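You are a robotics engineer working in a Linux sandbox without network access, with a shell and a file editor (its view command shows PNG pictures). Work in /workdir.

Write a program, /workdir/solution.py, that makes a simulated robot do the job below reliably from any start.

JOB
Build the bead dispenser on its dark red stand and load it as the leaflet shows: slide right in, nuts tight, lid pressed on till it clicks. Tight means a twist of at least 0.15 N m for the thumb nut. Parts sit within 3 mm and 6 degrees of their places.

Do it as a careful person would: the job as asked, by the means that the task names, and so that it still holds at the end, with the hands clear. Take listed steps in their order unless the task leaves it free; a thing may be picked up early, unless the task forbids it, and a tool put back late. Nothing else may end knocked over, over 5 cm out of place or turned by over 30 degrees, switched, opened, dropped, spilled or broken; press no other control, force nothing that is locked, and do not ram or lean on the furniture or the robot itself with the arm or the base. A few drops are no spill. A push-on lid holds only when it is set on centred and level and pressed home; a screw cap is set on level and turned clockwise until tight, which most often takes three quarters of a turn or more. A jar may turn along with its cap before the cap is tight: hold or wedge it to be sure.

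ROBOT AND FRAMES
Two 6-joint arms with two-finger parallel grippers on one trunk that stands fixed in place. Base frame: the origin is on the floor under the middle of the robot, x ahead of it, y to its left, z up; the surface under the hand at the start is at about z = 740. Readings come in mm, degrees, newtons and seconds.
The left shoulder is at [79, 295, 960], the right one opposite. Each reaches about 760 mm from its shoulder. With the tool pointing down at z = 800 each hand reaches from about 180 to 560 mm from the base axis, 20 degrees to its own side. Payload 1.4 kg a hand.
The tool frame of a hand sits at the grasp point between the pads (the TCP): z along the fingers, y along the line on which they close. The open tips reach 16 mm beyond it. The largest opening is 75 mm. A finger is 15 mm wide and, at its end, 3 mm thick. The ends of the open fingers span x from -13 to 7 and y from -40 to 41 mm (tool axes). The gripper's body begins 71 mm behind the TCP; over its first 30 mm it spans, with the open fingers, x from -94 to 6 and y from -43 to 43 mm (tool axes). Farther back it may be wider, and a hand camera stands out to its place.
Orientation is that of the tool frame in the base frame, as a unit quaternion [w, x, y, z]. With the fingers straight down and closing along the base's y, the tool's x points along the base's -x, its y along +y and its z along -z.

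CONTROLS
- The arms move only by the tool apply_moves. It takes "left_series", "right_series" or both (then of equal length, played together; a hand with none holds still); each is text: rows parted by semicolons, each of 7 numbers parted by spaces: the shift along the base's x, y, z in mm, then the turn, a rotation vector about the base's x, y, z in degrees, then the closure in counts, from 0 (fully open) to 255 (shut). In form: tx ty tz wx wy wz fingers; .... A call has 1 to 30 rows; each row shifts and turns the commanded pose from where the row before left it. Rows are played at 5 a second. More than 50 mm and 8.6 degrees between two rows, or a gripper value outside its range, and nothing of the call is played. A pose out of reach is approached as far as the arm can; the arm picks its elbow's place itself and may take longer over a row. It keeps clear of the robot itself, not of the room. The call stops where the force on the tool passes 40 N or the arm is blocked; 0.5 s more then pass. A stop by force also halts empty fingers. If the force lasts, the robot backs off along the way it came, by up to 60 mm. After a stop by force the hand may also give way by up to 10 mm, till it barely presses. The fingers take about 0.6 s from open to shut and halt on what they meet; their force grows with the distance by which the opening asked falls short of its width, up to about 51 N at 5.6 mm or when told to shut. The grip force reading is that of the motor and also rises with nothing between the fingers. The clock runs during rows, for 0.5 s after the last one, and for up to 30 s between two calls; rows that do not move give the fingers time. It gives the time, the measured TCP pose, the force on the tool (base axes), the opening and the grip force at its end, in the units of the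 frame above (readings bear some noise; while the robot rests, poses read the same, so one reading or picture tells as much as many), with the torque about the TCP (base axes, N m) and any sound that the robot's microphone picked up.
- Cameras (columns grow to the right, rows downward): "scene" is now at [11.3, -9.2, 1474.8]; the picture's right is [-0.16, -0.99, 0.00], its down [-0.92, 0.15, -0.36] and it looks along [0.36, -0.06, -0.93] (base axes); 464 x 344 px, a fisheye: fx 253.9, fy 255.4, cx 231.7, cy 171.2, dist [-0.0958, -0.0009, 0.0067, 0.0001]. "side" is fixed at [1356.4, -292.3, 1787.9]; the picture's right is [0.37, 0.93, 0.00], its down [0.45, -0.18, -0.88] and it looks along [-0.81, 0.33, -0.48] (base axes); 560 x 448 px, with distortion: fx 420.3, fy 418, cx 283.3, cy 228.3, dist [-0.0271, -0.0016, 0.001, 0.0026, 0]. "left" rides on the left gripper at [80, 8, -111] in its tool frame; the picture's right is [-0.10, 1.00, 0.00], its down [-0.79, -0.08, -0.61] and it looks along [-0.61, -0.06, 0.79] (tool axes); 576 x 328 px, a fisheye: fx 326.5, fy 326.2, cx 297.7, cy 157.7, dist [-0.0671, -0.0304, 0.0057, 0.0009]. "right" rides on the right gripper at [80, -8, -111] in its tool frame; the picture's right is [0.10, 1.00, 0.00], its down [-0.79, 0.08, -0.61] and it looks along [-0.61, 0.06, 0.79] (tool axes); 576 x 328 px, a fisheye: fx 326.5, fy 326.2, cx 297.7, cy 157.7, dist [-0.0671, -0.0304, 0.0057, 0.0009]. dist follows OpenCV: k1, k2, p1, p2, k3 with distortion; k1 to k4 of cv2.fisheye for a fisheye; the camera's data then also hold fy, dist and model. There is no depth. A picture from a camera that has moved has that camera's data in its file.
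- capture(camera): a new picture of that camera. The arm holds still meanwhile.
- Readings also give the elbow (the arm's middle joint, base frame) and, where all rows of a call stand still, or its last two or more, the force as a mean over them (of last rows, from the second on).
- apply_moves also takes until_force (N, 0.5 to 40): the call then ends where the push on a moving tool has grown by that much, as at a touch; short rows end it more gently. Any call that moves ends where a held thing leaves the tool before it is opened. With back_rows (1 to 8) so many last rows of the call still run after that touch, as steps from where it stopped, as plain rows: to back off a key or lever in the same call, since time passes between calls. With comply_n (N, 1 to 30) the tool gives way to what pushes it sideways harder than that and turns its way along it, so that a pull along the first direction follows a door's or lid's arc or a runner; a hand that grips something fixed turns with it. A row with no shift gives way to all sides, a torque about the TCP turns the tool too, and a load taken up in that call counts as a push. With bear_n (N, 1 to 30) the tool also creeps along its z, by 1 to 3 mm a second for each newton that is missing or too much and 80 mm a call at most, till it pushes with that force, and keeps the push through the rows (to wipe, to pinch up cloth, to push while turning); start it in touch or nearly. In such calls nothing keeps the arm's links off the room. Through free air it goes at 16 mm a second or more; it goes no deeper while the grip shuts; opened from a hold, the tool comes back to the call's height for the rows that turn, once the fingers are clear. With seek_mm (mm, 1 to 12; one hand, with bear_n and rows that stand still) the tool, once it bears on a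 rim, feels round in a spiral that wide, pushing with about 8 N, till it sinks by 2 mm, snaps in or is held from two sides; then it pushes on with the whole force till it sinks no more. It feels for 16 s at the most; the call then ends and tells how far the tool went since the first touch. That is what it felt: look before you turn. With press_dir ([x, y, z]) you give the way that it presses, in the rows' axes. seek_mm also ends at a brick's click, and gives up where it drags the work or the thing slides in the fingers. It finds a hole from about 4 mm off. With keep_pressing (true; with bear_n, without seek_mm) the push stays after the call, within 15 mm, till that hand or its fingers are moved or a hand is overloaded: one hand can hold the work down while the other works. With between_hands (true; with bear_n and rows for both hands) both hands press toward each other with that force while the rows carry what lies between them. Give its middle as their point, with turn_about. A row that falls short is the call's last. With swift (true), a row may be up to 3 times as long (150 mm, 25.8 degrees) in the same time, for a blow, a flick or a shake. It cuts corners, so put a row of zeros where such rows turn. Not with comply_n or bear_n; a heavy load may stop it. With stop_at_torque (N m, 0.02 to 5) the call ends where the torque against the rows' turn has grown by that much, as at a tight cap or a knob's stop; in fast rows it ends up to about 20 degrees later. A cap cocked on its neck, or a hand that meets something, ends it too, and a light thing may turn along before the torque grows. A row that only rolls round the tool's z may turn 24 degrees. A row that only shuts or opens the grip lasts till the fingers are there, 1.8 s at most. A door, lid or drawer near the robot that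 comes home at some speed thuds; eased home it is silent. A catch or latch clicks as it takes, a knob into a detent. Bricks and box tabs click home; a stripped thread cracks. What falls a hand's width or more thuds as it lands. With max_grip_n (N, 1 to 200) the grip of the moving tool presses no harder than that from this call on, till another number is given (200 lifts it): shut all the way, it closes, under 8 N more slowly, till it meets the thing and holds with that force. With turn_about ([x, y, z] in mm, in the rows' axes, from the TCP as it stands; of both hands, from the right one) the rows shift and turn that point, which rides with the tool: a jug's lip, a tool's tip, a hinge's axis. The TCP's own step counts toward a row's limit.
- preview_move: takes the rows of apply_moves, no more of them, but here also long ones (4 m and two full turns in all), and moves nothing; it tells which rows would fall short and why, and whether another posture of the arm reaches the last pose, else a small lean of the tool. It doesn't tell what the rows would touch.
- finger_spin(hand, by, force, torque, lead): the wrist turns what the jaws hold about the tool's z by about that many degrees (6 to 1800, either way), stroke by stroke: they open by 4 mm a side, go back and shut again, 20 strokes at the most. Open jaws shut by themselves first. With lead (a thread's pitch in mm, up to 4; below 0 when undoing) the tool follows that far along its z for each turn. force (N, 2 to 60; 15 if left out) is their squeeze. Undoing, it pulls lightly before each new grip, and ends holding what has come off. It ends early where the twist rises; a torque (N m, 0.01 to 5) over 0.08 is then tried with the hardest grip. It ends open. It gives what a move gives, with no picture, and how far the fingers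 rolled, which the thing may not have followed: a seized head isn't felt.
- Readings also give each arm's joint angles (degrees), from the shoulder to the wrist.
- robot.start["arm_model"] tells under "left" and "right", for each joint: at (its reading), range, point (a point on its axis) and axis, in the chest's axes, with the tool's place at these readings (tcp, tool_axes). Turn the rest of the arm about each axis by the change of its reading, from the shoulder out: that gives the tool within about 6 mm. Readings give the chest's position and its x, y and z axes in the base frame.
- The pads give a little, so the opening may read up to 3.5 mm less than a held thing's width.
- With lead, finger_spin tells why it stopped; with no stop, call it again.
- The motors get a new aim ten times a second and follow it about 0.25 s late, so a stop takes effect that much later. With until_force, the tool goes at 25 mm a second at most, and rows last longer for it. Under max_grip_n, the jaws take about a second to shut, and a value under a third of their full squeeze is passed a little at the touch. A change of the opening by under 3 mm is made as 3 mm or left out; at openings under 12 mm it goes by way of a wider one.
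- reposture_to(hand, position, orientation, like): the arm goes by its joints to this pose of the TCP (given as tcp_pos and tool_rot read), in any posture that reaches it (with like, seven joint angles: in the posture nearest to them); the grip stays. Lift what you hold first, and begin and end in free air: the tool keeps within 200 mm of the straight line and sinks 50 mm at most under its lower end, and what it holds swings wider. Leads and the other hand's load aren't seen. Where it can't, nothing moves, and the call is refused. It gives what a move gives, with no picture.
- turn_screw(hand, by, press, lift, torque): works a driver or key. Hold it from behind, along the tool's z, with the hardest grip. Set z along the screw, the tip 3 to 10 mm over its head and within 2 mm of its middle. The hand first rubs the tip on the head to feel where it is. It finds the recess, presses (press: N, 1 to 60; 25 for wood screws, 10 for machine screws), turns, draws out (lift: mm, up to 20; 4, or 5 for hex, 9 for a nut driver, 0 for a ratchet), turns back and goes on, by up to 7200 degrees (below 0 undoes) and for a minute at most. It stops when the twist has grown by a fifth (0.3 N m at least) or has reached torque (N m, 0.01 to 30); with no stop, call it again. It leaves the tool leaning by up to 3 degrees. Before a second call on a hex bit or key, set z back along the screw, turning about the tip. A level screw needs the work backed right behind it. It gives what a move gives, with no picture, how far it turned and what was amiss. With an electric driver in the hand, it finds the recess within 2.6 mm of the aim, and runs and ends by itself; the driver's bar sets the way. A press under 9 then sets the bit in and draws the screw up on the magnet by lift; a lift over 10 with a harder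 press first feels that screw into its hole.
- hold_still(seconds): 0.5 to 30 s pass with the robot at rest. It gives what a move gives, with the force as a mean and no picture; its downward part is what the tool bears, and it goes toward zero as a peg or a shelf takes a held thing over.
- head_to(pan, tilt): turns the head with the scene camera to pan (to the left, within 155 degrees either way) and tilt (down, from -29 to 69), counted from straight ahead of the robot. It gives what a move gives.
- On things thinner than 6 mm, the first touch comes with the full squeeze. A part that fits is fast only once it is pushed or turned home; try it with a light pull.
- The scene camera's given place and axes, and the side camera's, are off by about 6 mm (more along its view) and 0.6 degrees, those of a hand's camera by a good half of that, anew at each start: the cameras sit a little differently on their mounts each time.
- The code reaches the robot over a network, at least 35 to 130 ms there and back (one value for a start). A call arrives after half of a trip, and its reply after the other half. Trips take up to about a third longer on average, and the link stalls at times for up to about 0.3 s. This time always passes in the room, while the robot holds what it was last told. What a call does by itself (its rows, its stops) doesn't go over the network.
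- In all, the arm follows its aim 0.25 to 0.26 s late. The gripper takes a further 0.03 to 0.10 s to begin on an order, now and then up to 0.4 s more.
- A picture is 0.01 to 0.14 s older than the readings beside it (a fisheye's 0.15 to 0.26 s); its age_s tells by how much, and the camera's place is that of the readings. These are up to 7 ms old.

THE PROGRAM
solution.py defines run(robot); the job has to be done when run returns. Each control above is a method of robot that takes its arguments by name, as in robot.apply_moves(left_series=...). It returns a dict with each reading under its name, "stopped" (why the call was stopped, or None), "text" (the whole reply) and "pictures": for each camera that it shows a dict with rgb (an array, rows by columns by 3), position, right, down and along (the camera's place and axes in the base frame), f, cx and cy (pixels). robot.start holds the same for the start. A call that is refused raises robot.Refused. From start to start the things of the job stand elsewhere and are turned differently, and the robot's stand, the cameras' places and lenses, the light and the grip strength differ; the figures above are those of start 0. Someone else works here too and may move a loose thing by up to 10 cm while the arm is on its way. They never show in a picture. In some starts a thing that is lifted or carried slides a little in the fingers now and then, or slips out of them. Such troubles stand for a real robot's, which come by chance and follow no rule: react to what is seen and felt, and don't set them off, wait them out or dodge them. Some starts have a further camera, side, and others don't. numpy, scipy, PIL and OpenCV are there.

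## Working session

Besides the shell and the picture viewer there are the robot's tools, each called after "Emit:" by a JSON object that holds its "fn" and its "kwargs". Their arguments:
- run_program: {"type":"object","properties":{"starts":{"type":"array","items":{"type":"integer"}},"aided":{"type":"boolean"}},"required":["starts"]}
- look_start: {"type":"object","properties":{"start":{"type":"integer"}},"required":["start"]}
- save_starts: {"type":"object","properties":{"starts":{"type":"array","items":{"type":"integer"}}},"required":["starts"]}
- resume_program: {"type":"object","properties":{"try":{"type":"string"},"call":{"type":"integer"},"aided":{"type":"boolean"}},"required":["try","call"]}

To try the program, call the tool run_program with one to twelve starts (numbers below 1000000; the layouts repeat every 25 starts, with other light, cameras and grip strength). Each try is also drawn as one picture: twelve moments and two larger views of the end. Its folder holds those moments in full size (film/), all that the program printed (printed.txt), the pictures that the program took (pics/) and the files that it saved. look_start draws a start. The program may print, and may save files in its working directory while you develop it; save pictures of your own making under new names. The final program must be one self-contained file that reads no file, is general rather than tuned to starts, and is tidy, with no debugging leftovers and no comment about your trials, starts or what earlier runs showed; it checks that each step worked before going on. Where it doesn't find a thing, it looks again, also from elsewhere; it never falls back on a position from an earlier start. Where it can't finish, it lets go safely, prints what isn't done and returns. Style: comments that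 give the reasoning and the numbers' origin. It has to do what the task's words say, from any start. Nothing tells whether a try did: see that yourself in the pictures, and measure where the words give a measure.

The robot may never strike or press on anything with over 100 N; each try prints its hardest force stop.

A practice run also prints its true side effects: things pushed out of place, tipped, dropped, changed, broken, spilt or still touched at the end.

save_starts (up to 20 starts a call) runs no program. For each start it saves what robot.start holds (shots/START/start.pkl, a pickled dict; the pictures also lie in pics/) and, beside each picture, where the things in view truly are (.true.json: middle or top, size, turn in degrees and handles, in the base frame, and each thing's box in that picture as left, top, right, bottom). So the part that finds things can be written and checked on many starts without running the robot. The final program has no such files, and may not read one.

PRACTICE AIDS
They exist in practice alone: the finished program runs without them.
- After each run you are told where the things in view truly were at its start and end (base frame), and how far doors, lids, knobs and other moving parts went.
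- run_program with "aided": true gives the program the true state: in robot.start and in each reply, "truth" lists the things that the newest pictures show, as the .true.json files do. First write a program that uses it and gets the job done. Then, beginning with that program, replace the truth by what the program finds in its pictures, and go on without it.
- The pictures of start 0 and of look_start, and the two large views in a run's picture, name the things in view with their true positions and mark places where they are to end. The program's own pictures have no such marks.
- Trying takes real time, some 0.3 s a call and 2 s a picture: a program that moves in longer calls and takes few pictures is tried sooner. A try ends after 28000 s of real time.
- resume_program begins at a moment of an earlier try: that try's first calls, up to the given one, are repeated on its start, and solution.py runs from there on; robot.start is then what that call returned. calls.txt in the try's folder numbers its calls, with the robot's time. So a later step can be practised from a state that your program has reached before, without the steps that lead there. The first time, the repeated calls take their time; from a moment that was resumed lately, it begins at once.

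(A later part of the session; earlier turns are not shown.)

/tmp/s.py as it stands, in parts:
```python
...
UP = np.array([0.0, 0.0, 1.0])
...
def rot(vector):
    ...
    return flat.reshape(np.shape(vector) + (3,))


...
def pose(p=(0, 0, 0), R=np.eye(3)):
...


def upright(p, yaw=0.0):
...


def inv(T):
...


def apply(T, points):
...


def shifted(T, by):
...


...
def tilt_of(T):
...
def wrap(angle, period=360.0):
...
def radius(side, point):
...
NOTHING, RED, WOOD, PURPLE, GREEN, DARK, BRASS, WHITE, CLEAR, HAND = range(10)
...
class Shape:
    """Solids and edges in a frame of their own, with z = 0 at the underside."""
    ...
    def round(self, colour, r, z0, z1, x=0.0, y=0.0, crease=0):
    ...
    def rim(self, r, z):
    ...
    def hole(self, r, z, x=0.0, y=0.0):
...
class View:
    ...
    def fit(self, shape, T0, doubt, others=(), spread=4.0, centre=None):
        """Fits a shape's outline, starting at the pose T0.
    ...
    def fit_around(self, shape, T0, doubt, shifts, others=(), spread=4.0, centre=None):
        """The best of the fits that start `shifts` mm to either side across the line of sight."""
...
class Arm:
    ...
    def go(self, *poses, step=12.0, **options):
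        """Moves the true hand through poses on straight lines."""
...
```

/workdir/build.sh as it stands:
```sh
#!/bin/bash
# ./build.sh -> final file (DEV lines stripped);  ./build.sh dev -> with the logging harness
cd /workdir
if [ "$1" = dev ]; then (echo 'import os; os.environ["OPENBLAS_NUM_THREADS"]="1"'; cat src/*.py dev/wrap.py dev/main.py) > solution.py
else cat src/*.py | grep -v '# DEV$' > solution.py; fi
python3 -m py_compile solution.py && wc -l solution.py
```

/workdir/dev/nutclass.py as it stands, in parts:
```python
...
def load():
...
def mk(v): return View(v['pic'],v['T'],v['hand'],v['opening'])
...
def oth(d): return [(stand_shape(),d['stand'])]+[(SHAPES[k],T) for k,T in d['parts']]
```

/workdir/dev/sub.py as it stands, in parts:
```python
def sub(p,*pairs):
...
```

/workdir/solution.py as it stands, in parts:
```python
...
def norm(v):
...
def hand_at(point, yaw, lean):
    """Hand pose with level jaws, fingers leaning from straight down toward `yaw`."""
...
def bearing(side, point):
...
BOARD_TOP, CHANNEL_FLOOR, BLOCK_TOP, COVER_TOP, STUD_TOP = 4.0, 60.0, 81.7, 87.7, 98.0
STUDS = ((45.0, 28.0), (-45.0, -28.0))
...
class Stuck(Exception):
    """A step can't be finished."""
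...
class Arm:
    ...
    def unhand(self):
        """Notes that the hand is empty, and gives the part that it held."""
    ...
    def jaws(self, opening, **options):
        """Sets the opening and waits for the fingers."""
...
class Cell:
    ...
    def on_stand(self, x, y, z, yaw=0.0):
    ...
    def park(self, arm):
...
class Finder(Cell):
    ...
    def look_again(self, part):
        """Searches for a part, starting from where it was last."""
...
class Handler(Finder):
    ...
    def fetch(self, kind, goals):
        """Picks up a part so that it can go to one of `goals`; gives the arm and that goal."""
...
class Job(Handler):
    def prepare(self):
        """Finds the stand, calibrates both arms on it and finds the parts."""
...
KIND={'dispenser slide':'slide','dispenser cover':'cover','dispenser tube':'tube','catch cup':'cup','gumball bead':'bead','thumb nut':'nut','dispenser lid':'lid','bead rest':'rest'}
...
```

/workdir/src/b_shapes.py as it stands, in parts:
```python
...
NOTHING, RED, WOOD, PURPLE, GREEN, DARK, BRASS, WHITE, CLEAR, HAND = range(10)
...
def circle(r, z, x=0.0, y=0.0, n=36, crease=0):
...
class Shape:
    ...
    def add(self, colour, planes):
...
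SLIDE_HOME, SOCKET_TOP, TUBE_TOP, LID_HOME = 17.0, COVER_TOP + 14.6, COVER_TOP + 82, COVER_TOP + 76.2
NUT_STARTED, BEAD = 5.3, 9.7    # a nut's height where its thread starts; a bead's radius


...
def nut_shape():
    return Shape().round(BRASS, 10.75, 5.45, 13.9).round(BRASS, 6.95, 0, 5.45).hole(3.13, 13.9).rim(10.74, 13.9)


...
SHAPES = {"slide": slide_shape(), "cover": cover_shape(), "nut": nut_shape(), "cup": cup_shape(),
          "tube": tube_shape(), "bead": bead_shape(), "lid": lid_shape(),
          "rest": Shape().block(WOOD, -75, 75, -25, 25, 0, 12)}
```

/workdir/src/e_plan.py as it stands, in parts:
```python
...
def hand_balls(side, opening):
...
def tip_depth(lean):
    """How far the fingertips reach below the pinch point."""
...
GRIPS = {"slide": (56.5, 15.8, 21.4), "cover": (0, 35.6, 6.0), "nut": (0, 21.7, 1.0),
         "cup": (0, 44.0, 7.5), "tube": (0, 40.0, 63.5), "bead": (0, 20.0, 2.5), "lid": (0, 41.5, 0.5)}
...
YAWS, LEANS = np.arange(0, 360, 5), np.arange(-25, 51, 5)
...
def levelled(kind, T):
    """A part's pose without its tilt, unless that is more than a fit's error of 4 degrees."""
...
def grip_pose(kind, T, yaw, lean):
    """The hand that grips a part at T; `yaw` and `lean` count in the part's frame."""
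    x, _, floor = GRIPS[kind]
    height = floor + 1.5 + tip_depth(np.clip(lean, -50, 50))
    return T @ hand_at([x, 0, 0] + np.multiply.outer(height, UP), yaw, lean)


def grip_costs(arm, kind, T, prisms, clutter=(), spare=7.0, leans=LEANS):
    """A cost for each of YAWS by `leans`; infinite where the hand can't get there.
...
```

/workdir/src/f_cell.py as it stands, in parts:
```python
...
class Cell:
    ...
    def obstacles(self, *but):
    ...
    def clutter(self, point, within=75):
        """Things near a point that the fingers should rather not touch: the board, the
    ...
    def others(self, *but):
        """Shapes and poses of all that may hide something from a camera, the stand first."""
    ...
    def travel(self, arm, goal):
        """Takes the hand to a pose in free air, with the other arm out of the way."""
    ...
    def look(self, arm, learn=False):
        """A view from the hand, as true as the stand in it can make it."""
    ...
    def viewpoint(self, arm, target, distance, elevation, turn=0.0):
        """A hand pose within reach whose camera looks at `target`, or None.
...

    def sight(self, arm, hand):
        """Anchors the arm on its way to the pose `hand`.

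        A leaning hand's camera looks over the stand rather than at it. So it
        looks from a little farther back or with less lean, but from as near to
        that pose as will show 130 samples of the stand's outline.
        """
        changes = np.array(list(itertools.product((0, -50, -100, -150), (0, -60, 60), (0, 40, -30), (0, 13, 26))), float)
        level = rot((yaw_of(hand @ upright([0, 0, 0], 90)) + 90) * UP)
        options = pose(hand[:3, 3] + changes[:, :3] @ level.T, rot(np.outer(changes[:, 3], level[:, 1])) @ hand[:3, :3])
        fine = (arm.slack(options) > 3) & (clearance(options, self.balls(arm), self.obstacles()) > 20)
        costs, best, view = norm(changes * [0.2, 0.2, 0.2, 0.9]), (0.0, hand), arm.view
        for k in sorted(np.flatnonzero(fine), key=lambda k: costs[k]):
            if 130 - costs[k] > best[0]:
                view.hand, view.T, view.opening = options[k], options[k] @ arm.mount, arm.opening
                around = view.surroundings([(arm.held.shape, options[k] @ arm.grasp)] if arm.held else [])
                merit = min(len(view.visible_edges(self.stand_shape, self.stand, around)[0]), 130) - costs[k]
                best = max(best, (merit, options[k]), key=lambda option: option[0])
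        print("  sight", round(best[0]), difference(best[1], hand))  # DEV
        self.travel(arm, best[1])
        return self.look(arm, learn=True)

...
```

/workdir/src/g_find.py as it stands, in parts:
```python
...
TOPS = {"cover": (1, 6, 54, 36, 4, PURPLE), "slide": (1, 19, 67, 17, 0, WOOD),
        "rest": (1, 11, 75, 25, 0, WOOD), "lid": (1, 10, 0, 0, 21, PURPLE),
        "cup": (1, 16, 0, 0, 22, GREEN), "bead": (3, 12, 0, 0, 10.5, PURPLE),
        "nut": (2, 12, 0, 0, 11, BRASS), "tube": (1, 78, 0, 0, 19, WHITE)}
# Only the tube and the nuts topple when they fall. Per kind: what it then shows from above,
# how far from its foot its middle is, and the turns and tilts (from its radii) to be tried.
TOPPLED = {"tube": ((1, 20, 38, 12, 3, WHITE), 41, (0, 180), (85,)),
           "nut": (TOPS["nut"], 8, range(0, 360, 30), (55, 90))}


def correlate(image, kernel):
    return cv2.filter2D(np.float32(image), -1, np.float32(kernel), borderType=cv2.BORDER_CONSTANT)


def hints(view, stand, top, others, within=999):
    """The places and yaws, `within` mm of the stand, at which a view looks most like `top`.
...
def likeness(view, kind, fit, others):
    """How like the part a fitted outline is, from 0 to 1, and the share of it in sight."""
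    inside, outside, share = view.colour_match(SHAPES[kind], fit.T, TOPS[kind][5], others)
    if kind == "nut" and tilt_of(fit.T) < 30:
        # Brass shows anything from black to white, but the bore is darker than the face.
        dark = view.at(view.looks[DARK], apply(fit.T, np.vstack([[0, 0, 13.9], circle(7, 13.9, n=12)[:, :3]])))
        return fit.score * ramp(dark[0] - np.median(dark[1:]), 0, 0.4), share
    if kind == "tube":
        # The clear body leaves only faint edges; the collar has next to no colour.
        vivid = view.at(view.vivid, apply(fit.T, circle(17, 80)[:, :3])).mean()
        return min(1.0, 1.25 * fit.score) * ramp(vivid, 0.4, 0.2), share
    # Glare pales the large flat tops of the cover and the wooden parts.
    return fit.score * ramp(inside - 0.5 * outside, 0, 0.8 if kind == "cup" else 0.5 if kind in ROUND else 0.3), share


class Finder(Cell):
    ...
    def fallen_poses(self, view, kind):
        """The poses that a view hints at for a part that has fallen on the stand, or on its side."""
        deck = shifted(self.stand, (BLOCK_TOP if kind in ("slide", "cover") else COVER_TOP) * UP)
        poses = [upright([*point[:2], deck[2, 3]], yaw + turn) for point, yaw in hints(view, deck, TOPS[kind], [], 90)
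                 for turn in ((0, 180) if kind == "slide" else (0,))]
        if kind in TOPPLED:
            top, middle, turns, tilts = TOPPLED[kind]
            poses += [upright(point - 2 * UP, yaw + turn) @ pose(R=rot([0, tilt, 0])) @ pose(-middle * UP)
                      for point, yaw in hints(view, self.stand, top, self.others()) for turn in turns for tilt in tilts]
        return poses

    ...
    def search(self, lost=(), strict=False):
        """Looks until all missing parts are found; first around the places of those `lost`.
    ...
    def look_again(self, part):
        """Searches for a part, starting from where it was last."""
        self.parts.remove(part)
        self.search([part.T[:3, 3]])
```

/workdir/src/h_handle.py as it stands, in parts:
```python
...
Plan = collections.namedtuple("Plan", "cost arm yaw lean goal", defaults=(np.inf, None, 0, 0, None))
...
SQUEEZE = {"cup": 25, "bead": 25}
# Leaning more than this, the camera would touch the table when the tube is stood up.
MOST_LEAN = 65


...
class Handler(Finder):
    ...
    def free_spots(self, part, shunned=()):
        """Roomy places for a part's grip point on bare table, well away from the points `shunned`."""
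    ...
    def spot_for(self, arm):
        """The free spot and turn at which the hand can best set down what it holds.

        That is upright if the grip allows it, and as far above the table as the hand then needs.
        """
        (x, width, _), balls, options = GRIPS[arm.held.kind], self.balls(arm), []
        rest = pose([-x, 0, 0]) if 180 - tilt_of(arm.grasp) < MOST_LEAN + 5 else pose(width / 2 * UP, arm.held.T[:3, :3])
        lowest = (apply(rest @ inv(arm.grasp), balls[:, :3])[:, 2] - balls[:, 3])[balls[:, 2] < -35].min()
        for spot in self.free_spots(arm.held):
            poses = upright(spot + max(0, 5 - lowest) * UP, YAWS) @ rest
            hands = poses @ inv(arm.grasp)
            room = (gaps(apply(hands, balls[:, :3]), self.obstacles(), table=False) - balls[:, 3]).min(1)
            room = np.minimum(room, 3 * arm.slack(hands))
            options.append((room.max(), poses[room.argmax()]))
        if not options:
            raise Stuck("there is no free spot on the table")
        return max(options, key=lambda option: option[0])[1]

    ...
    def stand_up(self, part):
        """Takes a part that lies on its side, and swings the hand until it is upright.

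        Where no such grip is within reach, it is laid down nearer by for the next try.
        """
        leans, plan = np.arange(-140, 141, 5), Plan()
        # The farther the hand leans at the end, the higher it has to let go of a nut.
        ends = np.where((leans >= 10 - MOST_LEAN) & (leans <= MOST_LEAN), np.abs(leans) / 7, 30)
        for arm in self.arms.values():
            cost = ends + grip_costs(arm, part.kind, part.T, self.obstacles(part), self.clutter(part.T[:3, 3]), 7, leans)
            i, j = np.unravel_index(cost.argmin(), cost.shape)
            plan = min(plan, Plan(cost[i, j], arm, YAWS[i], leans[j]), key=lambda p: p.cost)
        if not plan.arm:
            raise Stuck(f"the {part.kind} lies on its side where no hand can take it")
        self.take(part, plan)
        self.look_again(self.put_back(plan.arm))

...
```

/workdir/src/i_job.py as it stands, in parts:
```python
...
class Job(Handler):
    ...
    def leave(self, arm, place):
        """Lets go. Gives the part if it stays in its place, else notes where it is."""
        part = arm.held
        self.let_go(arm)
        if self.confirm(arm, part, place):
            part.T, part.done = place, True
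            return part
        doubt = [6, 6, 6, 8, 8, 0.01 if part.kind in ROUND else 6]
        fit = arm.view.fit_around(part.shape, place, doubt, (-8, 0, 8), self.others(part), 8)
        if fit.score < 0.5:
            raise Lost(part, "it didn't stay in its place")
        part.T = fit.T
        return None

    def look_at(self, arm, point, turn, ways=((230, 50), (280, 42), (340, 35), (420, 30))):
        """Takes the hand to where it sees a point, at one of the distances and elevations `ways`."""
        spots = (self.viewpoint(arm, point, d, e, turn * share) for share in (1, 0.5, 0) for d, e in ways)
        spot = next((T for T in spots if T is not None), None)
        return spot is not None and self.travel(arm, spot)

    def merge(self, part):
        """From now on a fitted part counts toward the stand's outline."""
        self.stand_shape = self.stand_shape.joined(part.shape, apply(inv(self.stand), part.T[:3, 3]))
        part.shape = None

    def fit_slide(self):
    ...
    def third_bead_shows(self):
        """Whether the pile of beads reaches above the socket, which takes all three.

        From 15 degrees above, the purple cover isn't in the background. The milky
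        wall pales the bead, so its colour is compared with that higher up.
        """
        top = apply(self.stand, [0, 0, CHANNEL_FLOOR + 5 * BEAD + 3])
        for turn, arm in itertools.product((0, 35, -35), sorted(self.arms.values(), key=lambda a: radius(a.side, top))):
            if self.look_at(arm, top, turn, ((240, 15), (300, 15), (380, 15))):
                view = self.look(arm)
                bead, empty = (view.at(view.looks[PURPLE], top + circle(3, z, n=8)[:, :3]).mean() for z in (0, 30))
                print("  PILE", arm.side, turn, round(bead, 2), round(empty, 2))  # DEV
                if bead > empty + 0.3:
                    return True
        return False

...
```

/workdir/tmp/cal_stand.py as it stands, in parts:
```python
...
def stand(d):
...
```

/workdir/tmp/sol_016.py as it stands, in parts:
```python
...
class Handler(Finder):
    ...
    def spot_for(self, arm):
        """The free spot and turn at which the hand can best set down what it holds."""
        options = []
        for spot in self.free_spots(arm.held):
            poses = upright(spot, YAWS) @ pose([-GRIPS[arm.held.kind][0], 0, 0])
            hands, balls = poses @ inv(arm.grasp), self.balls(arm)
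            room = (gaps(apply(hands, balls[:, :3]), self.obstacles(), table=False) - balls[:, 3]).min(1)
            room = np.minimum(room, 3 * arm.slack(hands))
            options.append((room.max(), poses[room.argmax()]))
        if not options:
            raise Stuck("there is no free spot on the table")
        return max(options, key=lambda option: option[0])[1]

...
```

```bash
cd /workdir; cat > /tmp/t.py <<'E'
exec(open('/workdir/dev/nutclass.py').read())
sh=Shape().round(BRASS,10.75,5.45,13.9).round(BRASS,6.95,0,5.45).hole(3.13,13.9).rim(10.74,13.9).hole(3.13,0.04).rim(6.94,0)
D=load(); out=[]; part=int(sys.argv[1]); rng=np.random.default_rng(part)
for n,d in enumerate(D):
    if n%2!=part or n in (17,41,4): continue
    Vs=[mk(v) for v in d['views']][:3]; O=oth(d); mid=d['p']+rng.normal(0,1,3)*[5,5,3]; log=[]; t0=time.process_time()
    for rnd,(doubt,spread) in enumerate((([6,6,4],8),([2,2,2],4),([2,2,2],4))):
        best=[]
        for t,ys in ((0,[0]),(180,[0]),(52,range(0,360,30)),(90,range(0,360,30))):
            for y in ys:
                T=upright(mid,y)@pose(R=rot([0,t,0]))@pose(-7*UP)
                F=[V.fit(sh,T,doubt+[1,1,.01 if t in(0,180) else 8],O,spread) for V in Vs]
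                best.append((np.mean([f.score for f in F]),t,y,np.average([apply(f.T,7*UP) for f in F],0,[f.score**2+1e-6 for f in F])))
        b=max(best,key=lambda b:b[0]); mid=b[3]; log.append((b[1],b[2],round(b[0],2),round(b[0]-max(c[0] for c in best if c[1]!=b[1]),2)))
    print(n,d['truth']['tilt'],len(Vs),'OK ' if b[1]==d['truth']['tilt'] else 'BAD',str(log).replace('np.float64',''),mid-d['p'],round(time.process_time()-t0,1))
E
(python3 /tmp/t.py 0 > /tmp/o0 & python3 /tmp/t.py 1 > /tmp/o1; wait); sort -k2,2n /tmp/o0 /tmp/o1
```

```text
13 0 3 OK  [(0, 0, (0.4), (0.04)), (0, 0, (0.73), (0.21)), (0, 0, (0.72), (0.2))] [ 6.85 -2.88 -1.44] 3.7
21 0 3 OK  [(0, 0, (0.72), (0.23)), (0, 0, (0.72), (0.29)), (0, 0, (0.72), (0.29))] [ 0.42 -4.32 -1.18] 3.5
24 0 3 OK  [(0, 0, (0.69), (0.25)), (0, 0, (0.69), (0.19)), (0, 0, (0.69), (0.2))] [ 0.02 -4.   -0.25] 3.5
25 0 3 OK  [(52, 210, (0.42), (0.04)), (0, 0, (0.66), (0.22)), (0, 0, (0.69), (0.2))] [ 1.66 -2.88 -1.94] 3.6
27 0 3 OK  [(0, 0, (0.67), (0.23)), (0, 0, (0.66), (0.11)), (0, 0, (0.66), (0.1))] [ 2.04 -4.39 -0.49] 3.2
3 0 3 OK  [(0, 0, (0.48), (0.15)), (0, 0, (0.48), (0.15)), (0, 0, (0.48), (0.15))] [ 1.34 -1.32 -0.15] 2.8
35 0 3 OK  [(0, 0, (0.55), (0.03)), (0, 0, (0.65), (0.2)), (0, 0, (0.65), (0.22))] [-1.62  0.32  2.03] 3.3
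16 52 3 OK  [(52, 180, (0.49), (0.09)), (52, 180, (0.64), (0.15)), (52, 180, (0.65), (0.17))] [-3.74 -0.46 -1.48] 3.8
30 52 3 OK  [(52, 240, (0.6), (0.08)), (52, 240, (0.6), (0.13)), (52, 240, (0.6), (0.14))] [-0.47  2.09  0.1 ] 3.7
31 52 3 OK  [(52, 30, (0.5), (0.19)), (52, 30, (0.61), (0.26)), (52, 30, (0.61), (0.26))] [-2.   -0.31 -4.93] 3.4
32 52 3 OK  [(52, 30, (0.39), (0.03)), (52, 30, (0.61), (0.23)), (52, 30, (0.61), (0.22))] [-2.31 -0.19  2.97] 3.5
34 52 3 BAD [(90, 90, (0.39), (0.02)), (90, 210, (0.27), (0.01)), (90, 90, (0.31), (0.05))] [10.55  3.59  2.59] 3.5
10 90 2 BAD [(52, 300, (0.36), (0.02)), (90, 150, (0.36), (0.06)), (52, 330, (0.36), (0.01))] [ 1.22 -7.57 -2.7 ] 2.4
11 90 1 BAD [(52, 180, (0.58), (0.02)), (52, 180, (0.6), (0.03)), (52, 180, (0.59), (0.03))] [ 7.67 -2.93 -0.63] 1.3
18 90 2 OK  [(90, 180, (0.53), (0.14)), (90, 180, (0.54), (0.14)), (90, 180, (0.6), (0.21))] [ 2.72 -7.02 -1.64] 2.5
19 90 3 OK  [(90, 60, (0.35), (0.0)), (90, 0, (0.36), (0.0)), (90, 60, (0.37), (0.0))] [ -6.24 -12.37  -3.51] 3.4
2 90 3 OK  [(90, 330, (0.62), (0.14)), (90, 330, (0.63), (0.15)), (90, 330, (0.63), (0.15))] [ 3.36 -0.9   0.44] 3.8
28 90 3 OK  [(90, 210, (0.36), (0.06)), (90, 210, (0.65), (0.21)), (90, 210, (0.65), (0.2))] [-0.13 -0.21  0.69] 3.5
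29 90 3 OK  [(52, 150, (0.42), (0.01)), (90, 180, (0.41), (0.01)), (90, 0, (0.4), (0.02))] [-2.27 -2.15 -1.68] 3.5
33 90 3 OK  [(90, 30, (0.5), (0.04)), (90, 30, (0.63), (0.15)), (90, 30, (0.64), (0.16))] [-1.94  2.25  1.93] 3.3
36 90 3 OK  [(90, 0, (0.54), (0.15)), (90, 0, (0.62), (0.24)), (90, 0, (0.61), (0.2))] [-0.79 -0.28  1.14] 3.5
37 90 3 OK  [(90, 210, (0.56), (0.13)), (90, 210, (0.65), (0.19)), (90, 210, (0.65), (0.19))] [-1.01  0.96  1.03] 3.5
5 90 3 OK  [(90, 270, (0.51), (0.09)), (90, 270, (0.59), (0.18)), (90, 300, (0.59), (0.19))] [ 1.52 -0.29 -0.12] 3.6
7 90 3 OK  [(90, 90, (0.54), (0.03)), (90, 60, (0.63), (0.15)), (90, 60, (0.63), (0.15))] [ 4.95 -1.55  0.36] 3.5
8 90 1 OK  [(52, 60, (0.34), (0.05)), (52, 120, (0.36), (0.05)), (90, 240, (0.56), (0.09))] [ 7.29 -3.98  1.51] 1.3
9 90 3 BAD [(90, 270, (0.41), (0.05)), (52, 240, (0.49), (0.0)), (52, 120, (0.52), (0.02))] [ 6.05 -3.83 -0.74] 3.7
1 139 3 BAD [(52, 180, (0.43), (0.02)), (52, 180, (0.47), (0.08)), (52, 180, (0.44), (0.05))] [ 5.29 -1.11 -2.28] 3.9
0 180 3 OK  [(180, 0, (0.68), (0.11)), (180, 0, (0.68), (0.12)), (180, 0, (0.68), (0.12))] [ 1.8  -2.03 -1.2 ] 4.0
12 180 3 OK  [(52, 270, (0.42), (0.02)), (180, 0, (0.72), (0.17)), (180, 0, (0.71), (0.18))] [ 6.18 -1.8   0.38] 3.6
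14 180 3 OK  [(180, 0, (0.55), (0.06)), (180, 0, (0.71), (0.15)), (180, 0, (0.71), (0.15))] [ 6.5  -1.25 -0.23] 3.8
15 180 3 OK  [(52, 270, (0.34), (0.01)), (180, 0, (0.69), (0.14)), (180, 0, (0.69), (0.13))] [ 5.71 -0.71  0.08] 3.7
20 180 2 OK  [(180, 0, (0.69), (0.17)), (180, 0, (0.69), (0.16)), (180, 0, (0.69), (0.17))] [ 0.78 -5.79  1.87] 2.3
22 180 1 OK  [(180, 0, (0.68), (0.07)), (180, 0, (0.68), (0.07)), (180, 0, (0.68), (0.07))] [ 1.7  -3.01  1.64] 1.2
23 180 3 OK  [(90, 210, (0.4), (0.0)), (52, 90, (0.54), (0.03)), (180, 0, (0.55), (0.0))] [ 2.95 -6.   -0.41] 3.4
26 180 3 OK  [(180, 0, (0.58), (0.13)), (180, 0, (0.7), (0.21)), (180, 0, (0.7), (0.21))] [ 1.68 -3.17 -1.26] 3.6
38 180 3 BAD [(90, 30, (0.44), (0.02)), (90, 330, (0.45), (0.03)), (52, 120, (0.5), (0.03))] [ 0.45 -0.99  0.49] 3.5
39 180 3 OK  [(180, 0, (0.42), (0.03)), (180, 0, (0.63), (0.17)), (180, 0, (0.64), (0.12))] [-0.04 -0.13  1.67] 3.3
40 180 3 OK  [(180, 0, (0.68), (0.17)), (180, 0, (0.68), (0.17)), (180, 0, (0.68), (0.18))] [ 0.89 -1.26  1.3 ] 3.4
42 180 3 OK  [(180, 0, (0.44), (0.02)), (180, 0, (0.67), (0.22)), (180, 0, (0.67), (0.16))] [-0.65 -1.38  3.43] 3.2
6 180 3 OK  [(180, 0, (0.67), (0.22)), (180, 0, (0.67), (0.19)), (180, 0, (0.67), (0.19))] [ 5.96 -0.49 -0.49] 3.7
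```

```bash
cd /workdir; cat > /tmp/t.py <<'E'
exec(open('/workdir/dev/nutclass.py').read())
sh=Shape().round(BRASS,10.75,5.45,13.9).round(BRASS,6.95,0,5.45).hole(3.13,13.9).rim(10.74,13.9).hole(3.13,0.04).rim(6.94,0)
D=load(); out=[]; part=int(sys.argv[1]); rng=np.random.default_rng(part)
for n,d in enumerate(D):
    if n%2!=part or n in (17,41,4): continue
    Vs=[mk(v) for v in d['views']][:3]; O=oth(d); mid=d['p']+rng.normal(0,1,3)*[5,5,3]; log=[]; t0=time.process_time()
    for shifts in ((-7,0,7),(-2,2)):
        best=[]
        for t,ys in ((0,[0]),(180,[0]),(52,range(0,360,30)),(90,range(0,360,30))):
            for y in ys:
                T=upright(mid,y)@pose(R=rot([0,t,0]))@pose(-7*UP)
                F=[V.fit_around(sh,T,[3,3,2,1,1,.01 if t in(0,180) else 8],shifts,O,4) for V in Vs]
                best.append((np.mean([f.score for f in F]),t,y,np.average([apply(f.T,7*UP) for f in F],0,[f.score**2+1e-6 for f in F])))
        b=max(best,key=lambda b:b[0]); mid=b[3]; log.append((b[1],b[2],round(b[0],2),round(b[0]-max(c[0] for c in best if c[1]!=b[1]),2)))
    print(n,d['truth']['tilt'],len(Vs),'OK ' if b[1]==d['truth']['tilt'] else 'BAD',str(log).replace('np.float64',''),mid-d['p'],round(time.process_time()-t0,1))
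E
(python3 /tmp/t.py 0 > /tmp/o0 & python3 /tmp/t.py 1 > /tmp/o1; wait); sort -k2,2n /tmp/o0 /tmp/o1
```

```text
13 0 3 OK  [(0, 0, (0.73), (0.22)), (0, 0, (0.73), (0.21))] [ 6.37 -3.25 -0.68] 13.9
21 0 3 OK  [(0, 0, (0.71), (0.26)), (0, 0, (0.72), (0.22))] [ 0.41 -4.21 -1.25] 12.9
24 0 3 OK  [(0, 0, (0.68), (0.19)), (0, 0, (0.69), (0.18))] [ 0.41 -3.39 -1.2 ] 13.9
25 0 3 OK  [(0, 0, (0.68), (0.21)), (0, 0, (0.69), (0.18))] [ 1.75 -2.91 -2.  ] 13.5
27 0 3 OK  [(0, 0, (0.66), (0.11)), (0, 0, (0.67), (0.11))] [ 2.05 -4.48 -0.52] 12.3
3 0 3 OK  [(0, 0, (0.47), (0.11)), (0, 0, (0.48), (0.13))] [ 0.94 -0.73  0.56] 9.4
35 0 3 OK  [(0, 0, (0.65), (0.15)), (0, 0, (0.65), (0.17))] [-1.26  0.95  1.3 ] 13.3
16 52 3 OK  [(52, 180, (0.54), (0.1)), (52, 180, (0.65), (0.14))] [-3.56 -0.63 -1.59] 14.7
30 52 3 OK  [(52, 240, (0.6), (0.13)), (52, 240, (0.6), (0.12))] [-0.06  2.35 -0.59] 12.9
31 52 3 OK  [(52, 30, (0.6), (0.18)), (52, 30, (0.62), (0.16))] [-2.19 -0.32 -4.74] 12.8
32 52 3 OK  [(52, 30, (0.63), (0.25)), (52, 30, (0.63), (0.24))] [-1.43  1.24  1.22] 12.5
34 52 3 OK  [(52, 0, (0.49), (0.1)), (52, 0, (0.52), (0.13))] [0.31 2.08 0.4 ] 12.7
10 90 2 OK  [(52, 270, (0.36), (0.01)), (90, 300, (0.58), (0.11))] [ 4.7  -2.17 -1.62] 9.2
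11 90 1 BAD [(52, 180, (0.58), (0.02)), (52, 180, (0.6), (0.04))] [ 6.59 -1.03  1.79] 4.8
18 90 2 OK  [(90, 180, (0.59), (0.15)), (90, 180, (0.61), (0.2))] [ 2.11 -5.57 -0.05] 9.5
19 90 3 OK  [(52, 300, (0.45), (0.04)), (90, 240, (0.58), (0.08))] [-2.53 -5.7   4.5 ] 13.3
2 90 3 OK  [(90, 330, (0.61), (0.13)), (90, 330, (0.63), (0.15))] [ 3.56 -0.96  0.19] 12.8
28 90 3 OK  [(90, 210, (0.64), (0.21)), (90, 210, (0.65), (0.18))] [-0.08 -0.12  0.58] 13.3
29 90 3 OK  [(90, 330, (0.55), (0.09)), (90, 0, (0.61), (0.15))] [-1.39 -0.25  2.78] 13.2
33 90 3 OK  [(90, 30, (0.64), (0.16)), (90, 30, (0.63), (0.14))] [-1.75  2.23  1.79] 13.0
36 90 3 OK  [(90, 0, (0.52), (0.1)), (90, 0, (0.61), (0.2))] [-0.68 -0.2   0.99] 13.7
37 90 3 OK  [(90, 210, (0.63), (0.15)), (90, 210, (0.64), (0.19))] [-0.59  1.24  0.53] 13.6
5 90 3 OK  [(90, 300, (0.57), (0.14)), (90, 300, (0.59), (0.15))] [ 1.62 -0.21 -0.23] 13.0
7 90 3 OK  [(90, 60, (0.54), (0.05)), (90, 60, (0.63), (0.13))] [ 4.71 -1.29  0.78] 13.6
8 90 1 OK  [(90, 0, (0.53), (0.05)), (90, 270, (0.56), (0.06))] [ 6.13 -4.93  3.08] 4.5
9 90 3 OK  [(90, 270, (0.63), (0.1)), (90, 270, (0.63), (0.08))] [ 5.06 -1.87  0.57] 13.6
1 139 3 BAD [(52, 180, (0.43), (0.04)), (52, 180, (0.46), (0.04))] [ 4.4  -0.59 -1.11] 12.7
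0 180 3 OK  [(180, 0, (0.68), (0.13)), (180, 0, (0.68), (0.11))] [ 1.53 -1.81 -0.78] 12.5
12 180 3 OK  [(180, 0, (0.71), (0.16)), (180, 0, (0.71), (0.16))] [ 6.16 -1.8   0.38] 13.5
14 180 3 OK  [(180, 0, (0.7), (0.13)), (180, 0, (0.71), (0.12))] [ 6.75 -0.69 -0.96] 14.1
15 180 3 OK  [(180, 0, (0.7), (0.14)), (180, 0, (0.69), (0.14))] [ 6.   -0.2  -0.65] 13.6
20 180 2 OK  [(180, 0, (0.69), (0.17)), (180, 0, (0.69), (0.17))] [ 0.76 -6.17  1.56] 9.0
22 180 1 OK  [(180, 0, (0.69), (0.08)), (180, 0, (0.69), (0.08))] [ 2.37 -2.39  0.53] 4.8
23 180 3 OK  [(180, 0, (0.67), (0.12)), (180, 0, (0.67), (0.12))] [ 2.62 -7.11 -0.29] 13.4
26 180 3 OK  [(180, 0, (0.7), (0.22)), (180, 0, (0.7), (0.2))] [ 1.56 -3.15 -1.17] 14.9
38 180 3 OK  [(180, 0, (0.67), (0.18)), (180, 0, (0.67), (0.15))] [ 0.89 -0.03  2.1 ] 13.8
39 180 3 OK  [(180, 0, (0.52), (0.01)), (180, 0, (0.64), (0.13))] [ 0.83 -1.03  0.03] 13.7
40 180 3 OK  [(180, 0, (0.67), (0.13)), (180, 0, (0.68), (0.16))] [ 1.51 -1.39  0.55] 14.0
42 180 3 OK  [(0, 0, (0.54), (0.01)), (180, 0, (0.67), (0.14))] [-0.19 -2.17  2.24] 12.4
6 180 3 OK  [(180, 0, (0.67), (0.19)), (180, 0, (0.67), (0.18))] [ 6.34 -0.15 -0.96] 13.0
```

```bash
cd /workdir; cat > /tmp/e.py <<'E'
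from sub import sub
sub('b_shapes.py',
('''    return Shape().round(BRASS, 10.75, 5.45, 13.9).round(BRASS, 6.95, 0, 5.45).hole(3.13, 13.9).rim(10.74, 13.9)
''','''    s = Shape().round(BRASS, 10.75, 5.45, NUT_TOP).hole(3.13, NUT_TOP).rim(10.74, NUT_TOP)
    return s.round(BRASS, 6.95, 0, 5.45).hole(3.13, 0.04).rim(6.94, 0)
'''),
('''NUT_STARTED, BEAD = 5.3, 9.7    # a nut's height where its thread starts; a bead's radius
''','''NUT_TOP, NUT_STARTED = 13.9, 5.3    # a nut's height, and how far up it is where its thread starts
BEAD = 9.7                          # a bead's radius
'''))
sub('e_plan.py',
('''    height = floor + 1.5 + tip_depth(np.clip(lean, -50, 50))
''','''    height = floor + 1.5 + tip_depth(np.clip(lean, -50, 50))
    if kind == "nut" and tilt_of(T) > 150:
        height = NUT_TOP - floor - 1.5 - tip_depth(wrap(lean - 180))
'''))
sub('f_cell.py',
('''    def sight(self, arm, hand):
''','''    def look_at(self, arm, point, turn, ways=((230, 50), (280, 42), (340, 35), (420, 30))):
        """Takes the hand to where it sees a point, at one of the distances and elevations `ways`."""
        spots = (self.viewpoint(arm, point, d, e, turn * share) for share in (1, 0.5, 0) for d, e in ways)
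        spot = next((T for T in spots if T is not None), None)
        return spot is not None and self.travel(arm, spot)

    def nearest_first(self, point):
        return sorted(self.arms.values(), key=lambda arm: radius(arm.side, point))

    def sight(self, arm, hand):
'''))
sub('g_find.py',
('''# how far from its foot its middle is, and the turns and tilts (from its radii) to be tried.
TOPPLED = {"tube": ((1, 20, 38, 12, 3, WHITE), 41, (0, 180), (85,)),
           "nut": (TOPS["nut"], 8, range(0, 360, 30), (55, 90))}
''','''# how far from its foot its middle is, and the turns and tilts (from its radii) to be tried.
TOPPLED = {"tube": ((1, 20, 38, 12, 3, WHITE), 41, [(0, 85), (180, 85)]),
           "nut": (TOPS["nut"], 7, [(0, 180), *itertools.product(range(0, 360, 30), (52, 90))])}


def toppled(kind, middle, turn, tilt):
    return upright(middle, turn) @ pose(R=rot([0, tilt, 0])) @ pose(-TOPPLED[kind][1] * UP)
'''),
('np.vstack([[0, 0, 13.9], circle(7, 13.9, n=12)[:, :3]])','np.vstack([NUT_TOP * UP, circle(7, NUT_TOP, n=12)[:, :3]])'),
('''            top, middle, turns, tilts = TOPPLED[kind]
            poses += [upright(point - 2 * UP, yaw + turn) @ pose(R=rot([0, tilt, 0])) @ pose(-middle * UP)
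                      for point, yaw in hints(view, self.stand, top, self.others()) for turn in turns for tilt in tilts]
''','''            top, _, ways = TOPPLED[kind]
            poses += [toppled(kind, point - 2 * UP, yaw + turn, tilt)
                      for point, yaw in hints(view, self.stand, top, self.others()) for turn, tilt in ways]
'''),
('''        self.parts.remove(part)
        self.search([part.T[:3, 3]])
''','''        self.parts.remove(part)
        self.search([part.T[:3, 3]])
        self.inspect([p for p in self.parts if p.kind == part.kind][-1])

    def inspect(self, part):
        """Finds out which way up a nut is that may have fallen.

        From afar or from one side it looks much the same in all of them, so every
        way is fitted in three close views, at first widely and then narrowly.
        """
        if part.kind != "nut":
            return
        _, half, ways = TOPPLED["nut"]
        middle, views = apply(part.T, half * UP), []
        for arm, turn in itertools.product(self.nearest_first(middle), (0, 45, -45)):
            arm.closure = 0
            if len(views) < 3 and self.look_at(arm, middle, turn, ((200, 40), (200, 60), (240, 70), (320, 45), (400, 35))):
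                views.append(self.look(arm))
        for shifts in ((-7, 0, 7), (-2, 2)) if views else ():
            options = [[view.fit_around(part.shape, toppled("nut", middle, turn, tilt), [3, 3, 2, 1, 1, 8], shifts, self.others(part))
                        for view in views] for turn, tilt in [(0, 0)] + ways]
            fits = max(options, key=lambda option: sum(fit.score for fit in option))
            middle = np.average([apply(fit.T, half * UP) for fit in fits], 0, [fit.score ** 2 + 1e-6 for fit in fits])
            part.T = levelled("nut", pose(middle, max(fits, key=lambda fit: fit.score).T[:3, :3]) @ pose(-half * UP))
            print("  INSPECT", middle, round(tilt_of(part.T)), [round(fit.score, 2) for fit in fits])  # DEV
'''))
sub('h_handle.py',
('''# Leaning more than this, the camera would touch the table when the tube is stood up.
MOST_LEAN = 65
''','''# The tilts at which a toppled part may be let go. A nut tips upright from under 40 degrees
# and onto its side from under 118, as follows from its radii and its centre of mass.
LANDINGS = {"tube": (0, 85), "nut": (0, 12, 24, 75, 90, 105)}


def landing(kind, grasp, balls):
    """The most upright pose in which a held part meets the level z = 0 before the hand does, or None."""
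    hand, points = inv(grasp), np.vstack(SHAPES[kind].edges)[:, :3]
    for tilt, way in itertools.product(LANDINGS[kind], (1, -1)):
        T = pose(R=rot(way * tilt * hand[:3, 1]))
        T = shifted(T, -apply(T, points)[:, 2].min() * UP)
        if (apply(T @ hand, balls[:, :3])[:, 2] - balls[:, 3])[balls[:, 2] < -35].min() > 2:
            return T
    return None
'''),
('''        """The free spot and turn at which the hand can best set down what it holds.

        That is upright if the grip allows it, and as far above the table as the hand then needs.
        """
        (x, width, _), balls, options = GRIPS[arm.held.kind], self.balls(arm), []
        rest = pose([-x, 0, 0]) if 180 - tilt_of(arm.grasp) < MOST_LEAN + 5 else pose(width / 2 * UP, arm.held.T[:3, :3])
        lowest = (apply(rest @ inv(arm.grasp), balls[:, :3])[:, 2] - balls[:, 3])[balls[:, 2] < -35].min()
        for spot in self.free_spots(arm.held):
            poses = upright(spot + max(0, 5 - lowest) * UP, YAWS) @ rest
''','''        """The free spot and turn at which the hand can best set down what it holds."""
        kind, balls, options = arm.held.kind, self.balls(arm), []
        rest = landing(kind, arm.grasp, balls) if kind in LANDINGS else pose([-GRIPS[kind][0], 0, 0])
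        if rest is None:
            rest = pose(GRIPS[kind][1] / 2 * UP, arm.held.T[:3, :3])
        for spot in self.free_spots(arm.held):
            poses = upright(spot, YAWS) @ rest
'''),
('''        """Takes a part that lies on its side, and swings the hand until it is upright.

        Where no such grip is within reach, it is laid down nearer by for the next try.
        """
        leans, plan = np.arange(-140, 141, 5), Plan()
        # The farther the hand leans at the end, the higher it has to let go of a nut.
        ends = np.where((leans >= 10 - MOST_LEAN) & (leans <= MOST_LEAN), np.abs(leans) / 7, 30)
        for arm in self.arms.values():
            cost = ends + grip_costs(arm, part.kind, part.T, self.obstacles(part), self.clutter(part.T[:3, 3]), 7, leans)
''','''        """Takes a part that has toppled, and swings the hand until it is upright.

        If one swing isn't enough, it is laid on its side nearer by for the next.
        """
        leans, plan = np.arange(-180, 180, 5), Plan()
        grasps = inv(grip_pose(part.kind, part.T, 0, leans)) @ part.T
        rests = [landing(part.kind, grasp, hand_balls("left", GRIPS[part.kind][1] + 20)) for grasp in grasps]
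        ends = [np.inf if T is None else tilt_of(T) / 3 + (180 - tilt_of(T @ inv(grasp))) / 7 for T, grasp in zip(rests, grasps)]
        for arm in self.arms.values():
            cost = ends + grip_costs(arm, part.kind, part.T, self.obstacles(part), self.clutter(part.T[:3, 3]), 7, leans)
'''),
('''f"the {part.kind} lies on its side where no hand can take it"''','''f"the {part.kind} has toppled where no hand can take it"'''))
sub('i_job.py',
('''        part.T = fit.T
        return None

    def look_at(self, arm, point, turn, ways=((230, 50), (280, 42), (340, 35), (420, 30))):
        """Takes the hand to where it sees a point, at one of the distances and elevations `ways`."""
        spots = (self.viewpoint(arm, point, d, e, turn * share) for share in (1, 0.5, 0) for d, e in ways)
        spot = next((T for T in spots if T is not None), None)
        return spot is not None and self.travel(arm, spot)
''','''        part.T = fit.T
        self.inspect(part)
        return None
'''),
('sorted(self.arms.values(), key=lambda a: radius(a.side, top))','self.nearest_first(top)'))
E
cd dev; PYTHONPATH=. python3 /tmp/e.py; cd ..; ./build.sh dev; cat > /tmp/t.py <<'E'
exec(open('/workdir/dev/nutclass.py').read())
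leans=np.arange(-180,180,5)
for kind,t in (('nut',180),('nut',90),('tube',85)):
    T=toppled(kind,[0,0,750],0,t)
    grasps=inv(grip_pose(kind,T,0,leans))@T
    r=[landing(kind,g,hand_balls('left',GRIPS[kind][1]+20)) for g in grasps]
    print(kind,t,[(int(l),round(tilt_of(x)),round(180-tilt_of(x@inv(g)))) for l,x,g in zip(leans,r,grasps) if x is not None])
d=pickle.load(open('/workdir/tmp/prep/024_start1.pkl','rb')); J=Job(types.SimpleNamespace(start=d['start']))
for p in ([350,250,747],[450,250,747],[560,250,747],[400,0,747],[280,0,747]):
  for t,y in ((180,0),(90,0),(90,90),(90,180),(52,0),(52,90),(52,180)):
    T=toppled('nut',np.add(p,[0,0,3.7*(t<180)]),y,t); grasps=inv(grip_pose('nut',T,0,leans))@T
    rests=[landing('nut',g,hand_balls('left',42)) for g in grasps]
    ends=[np.inf if X is None else tilt_of(X)/3+(180-tilt_of(X@inv(g)))/7 for X,g in zip(rests,grasps)]
    c=np.array([ends+grip_costs(a,'nut',T,J.obstacles(),(),7,leans) for a in J.arms.values()]); k,i,j=np.unravel_index(c.argmin(),c.shape)
    H=grip_pose('nut',T,YAWS[i],leans[j])
    print(p,t,y,round(c.min(),1),k,YAWS[i],leans[j],'world lean',round(180-tilt_of(H)),'roll',H[2,1].round(2),'land',rests[j] is not None and round(tilt_of(rests[j])))
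E
python3 /tmp/t.py
```

```text
2265 solution.py
nut 180 [(-140, 105, 35), (-135, 105, 30), (-130, 105, 25), (-125, 90, 35), (-120, 90, 30), (-115, 90, 25), (-110, 75, 35), (-105, 75, 30), (-100, 75, 25), (-95, 75, 20), (-90, 75, 15), (-85, 75, 10), (-80, 75, 5), (-75, 75, 0), (-70, 75, 5), (-65, 75, 10), (-60, 24, 36), (-55, 24, 31), (-50, 12, 38), (-45, 12, 33), (-40, 12, 28), (-35, 0, 35), (-30, 0, 30), (-25, 0, 25), (-20, 0, 20), (-15, 0, 15), (-10, 0, 10), (-5, 0, 5), (0, 0, 0), (5, 0, 5), (10, 0, 10), (15, 0, 15), (20, 0, 20), (25, 0, 25), (30, 0, 30), (35, 0, 35), (40, 0, 40), (45, 0, 45), (50, 0, 50), (55, 12, 43), (60, 12, 48), (65, 24, 41), (70, 24, 46), (75, 75, 0), (80, 75, 5), (85, 75, 10), (90, 75, 15), (95, 75, 20), (100, 75, 25), (105, 75, 30), (110, 75, 35), (115, 75, 40), (120, 75, 45), (125, 75, 50), (130, 90, 40), (135, 90, 45), (140, 90, 50), (145, 105, 40), (150, 105, 45), (155, 105, 50)]
nut 90 [(-140, 105, 35), (-135, 105, 30), (-130, 105, 25), (-125, 90, 35), (-120, 90, 30), (-115, 90, 25), (-110, 75, 35), (-105, 75, 30), (-100, 75, 25), (-95, 75, 20), (-90, 75, 15), (-85, 75, 10), (-80, 75, 5), (-75, 75, 0), (-70, 75, 5), (-65, 75, 10), (-60, 24, 36), (-55, 24, 31), (-50, 12, 38), (-45, 12, 33), (-40, 12, 28), (-35, 0, 35), (-30, 0, 30), (-25, 0, 25), (-20, 0, 20), (-15, 0, 15), (-10, 0, 10), (-5, 0, 5), (0, 0, 0), (5, 0, 5), (10, 0, 10), (15, 0, 15), (20, 0, 20), (25, 0, 25), (30, 0, 30), (35, 0, 35), (40, 0, 40), (45, 0, 45), (50, 0, 50), (55, 12, 43), (60, 12, 48), (65, 24, 41), (70, 24, 46), (75, 24, 51), (80, 75, 5), (85, 75, 10), (90, 75, 15), (95, 75, 20), (100, 75, 25), (105, 75, 30), (110, 75, 35), (115, 75, 40), (120, 75, 45), (125, 75, 50), (130, 90, 40), (135, 90, 45), (140, 90, 50), (145, 105, 40), (150, 105, 45), (155, 105, 50)]
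tube 85 [(-125, 85, 40), (-120, 85, 35), (-115, 85, 30), (-110, 85, 25), (-105, 85, 20), (-100, 85, 15), (-95, 85, 10), (-90, 85, 5), (-85, 85, 0), (-80, 85, 5), (-75, 85, 10), (-70, 0, 70), (-65, 0, 65), (-60, 0, 60), (-55, 0, 55), (-50, 0, 50), (-45, 0, 45), (-40, 0, 40), (-35, 0, 35), (-30, 0, 30), (-25, 0, 25), (-20, 0, 20), (-15, 0, 15), (-10, 0, 10), (-5, 0, 5), (0, 0, 0), (5, 0, 5), (10, 0, 10), (15, 0, 15), (20, 0, 20), (25, 0, 25), (30, 0, 30), (35, 0, 35), (40, 0, 40), (45, 0, 45), (50, 0, 50), (55, 0, 55), (60, 0, 60), (65, 0, 65), (70, 0, 70), (75, 0, 75), (80, 85, 5), (85, 85, 0), (90, 85, 5), (95, 85, 10), (100, 85, 15), (105, 85, 20), (110, 85, 25), (115, 85, 30), (120, 85, 35), (125, 85, 40), (130, 85, 45), (135, 85, 50)]
[350, 250, 747] 180 0 45.5 0 45 -130 world lean 50 roll 0.0 land 105
[350, 250, 747] 90 0 16.9 0 0 60 world lean 30 roll 0.0 land 12
[350, 250, 747] 90 90 15.7 0 180 -45 world lean 45 roll 0.0 land 12
[350, 250, 747] 90 180 17.0 0 180 -50 world lean 40 roll 0.0 land 12
[350, 250, 747] 52 0 7.9 0 0 25 world lean 27 roll 0.0 land 0
[350, 250, 747] 52 90 6.7 0 180 -5 world lean 47 roll 0.0 land 0
[350, 250, 747] 52 180 7.0 0 180 -20 world lean 32 roll 0.0 land 0
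[450, 250, 747] 180 0 45.5 0 0 -130 world lean 50 roll 0.0 land 105
[450, 250, 747] 90 0 20.8 0 0 75 world lean 15 roll 0.0 land 24
[450, 250, 747] 90 90 15.5 0 180 -40 world lean 50 roll 0.0 land 12
[450, 250, 747] 90 180 15.5 0 180 -40 world lean 50 roll 0.0 land 12
[450, 250, 747] 52 0 8.0 0 0 50 world lean 2 roll 0.0 land 0
[450, 250, 747] 52 90 6.7 0 180 -5 world lean 47 roll 0.0 land 0
[450, 250, 747] 52 180 6.7 0 180 -5 world lean 47 roll 0.0 land 0
[560, 250, 747] 180 0 45.5 0 0 -130 world lean 50 roll 0.0 land 105
[560, 250, 747] 90 0 32.8 0 0 105 world lean 15 roll 0.0 land 75
[560, 250, 747] 90 90 16.6 0 175 -45 world lean 45 roll 0.09 land 12
[560, 250, 747] 90 180 15.5 0 180 -40 world lean 50 roll 0.0 land 12
[560, 250, 747] 52 0 14.6 0 0 60 world lean 8 roll 0.0 land 12
[560, 250, 747] 52 90 7.8 0 175 -20 world lean 32 roll 0.07 land 0
[560, 250, 747] 52 180 6.7 0 180 -5 world lean 47 roll 0.0 land 0
[400, 0, 747] 180 0 45.5 0 0 -130 world lean 50 roll 0.0 land 105
[400, 0, 747] 90 0 24.4 0 350 75 world lean 18 roll -0.17 land 24
[400, 0, 747] 90 90 15.5 0 180 -40 world lean 50 roll 0.0 land 12
[400, 0, 747] 90 180 15.5 0 180 -40 world lean 50 roll 0.0 land 12
[400, 0, 747] 52 0 8.7 0 0 50 world lean 2 roll 0.0 land 0
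[400, 0, 747] 52 90 6.7 0 180 -5 world lean 47 roll 0.0 land 0
[400, 0, 747] 52 180 6.7 0 180 -5 world lean 47 roll 0.0 land 0
[280, 0, 747] 180 0 45.5 0 100 -130 world lean 50 roll 0.0 land 105
[280, 0, 747] 90 0 17.5 0 355 60 world lean 30 roll -0.09 land 12
[280, 0, 747] 90 90 16.4 0 185 -40 world lean 50 roll -0.09 land 12
[280, 0, 747] 90 180 32.6 0 180 -95 world lean 5 roll 0.0 land 75
[280, 0, 747] 52 0 7.9 0 0 25 world lean 27 roll 0.0 land 0
[280, 0, 747] 52 90 7.3 0 180 -25 world lean 27 roll 0.0 land 0
[280, 0, 747] 52 180 15.7 0 180 -60 world lean 8 roll 0.0 land 24
```

```bash
cd /workdir; cat > dev/nutfix.py <<'E'

def _nuts(robot):
    job=Job(robot); job.prepare(); rng=np.random.default_rng(int(job.stand[0,3]*1000)); place=job.on_stand(*STUDS[0],COVER_TOP)
    def tru():
        robot.capture(camera='scene'); r=robot.hold_still(seconds=.5)
        return [(t['centre'],t['tilt']) for t in r['truth'] if KIND.get(t['name'])=='nut' and norm((np.subtract(t['centre'],other.T[:3,3]))[:2])>22]
    def get():
        for _ in range(6):
            try: return job.fetch('nut',[place])
            except Lost as e:
                print('Looking again for',e); job.look_again(e.part)
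        raise Stuck('six')
    robot.head_to(pan=0,tilt=60)
    arm,goal=get(); other=next(p for p in job.parts if p.kind=='nut' and p is not arm.held); other.done=True
    for it in range(5):
        spots=[s for s,_ in zip(job.free_spots(arm.held),range(10)) if radius(arm.side,s)<480]
        s=spots[rng.integers(min(3,len(spots)))]
        H=hand_at(s+rng.uniform(50,90)*UP,bearing(arm.side,s)+rng.uniform(-50,50),rng.uniform(10,45)); job.travel(arm,H)
        part=arm.unhand(); arm.jaws(40); robot.hold_still(seconds=3); job.park(arm)
        print('DROP',s.round(),tru())
        try:
            job.look_again(part); arm,goal=get(); job.look(arm)
            print('RECOVERED',[(t['centre'],t['tilt']) for t in robot.truth if KIND.get(t['name'])=='nut' and t['centre'][2]>765])
        except Stuck as e:
            print('FAILED',e,tru()); break
_run=_nuts
E
./build.sh dev; cat dev/nutfix.py >> solution.py; python3 -m py_compile solution.py
```

```text
2265 solution.py
```

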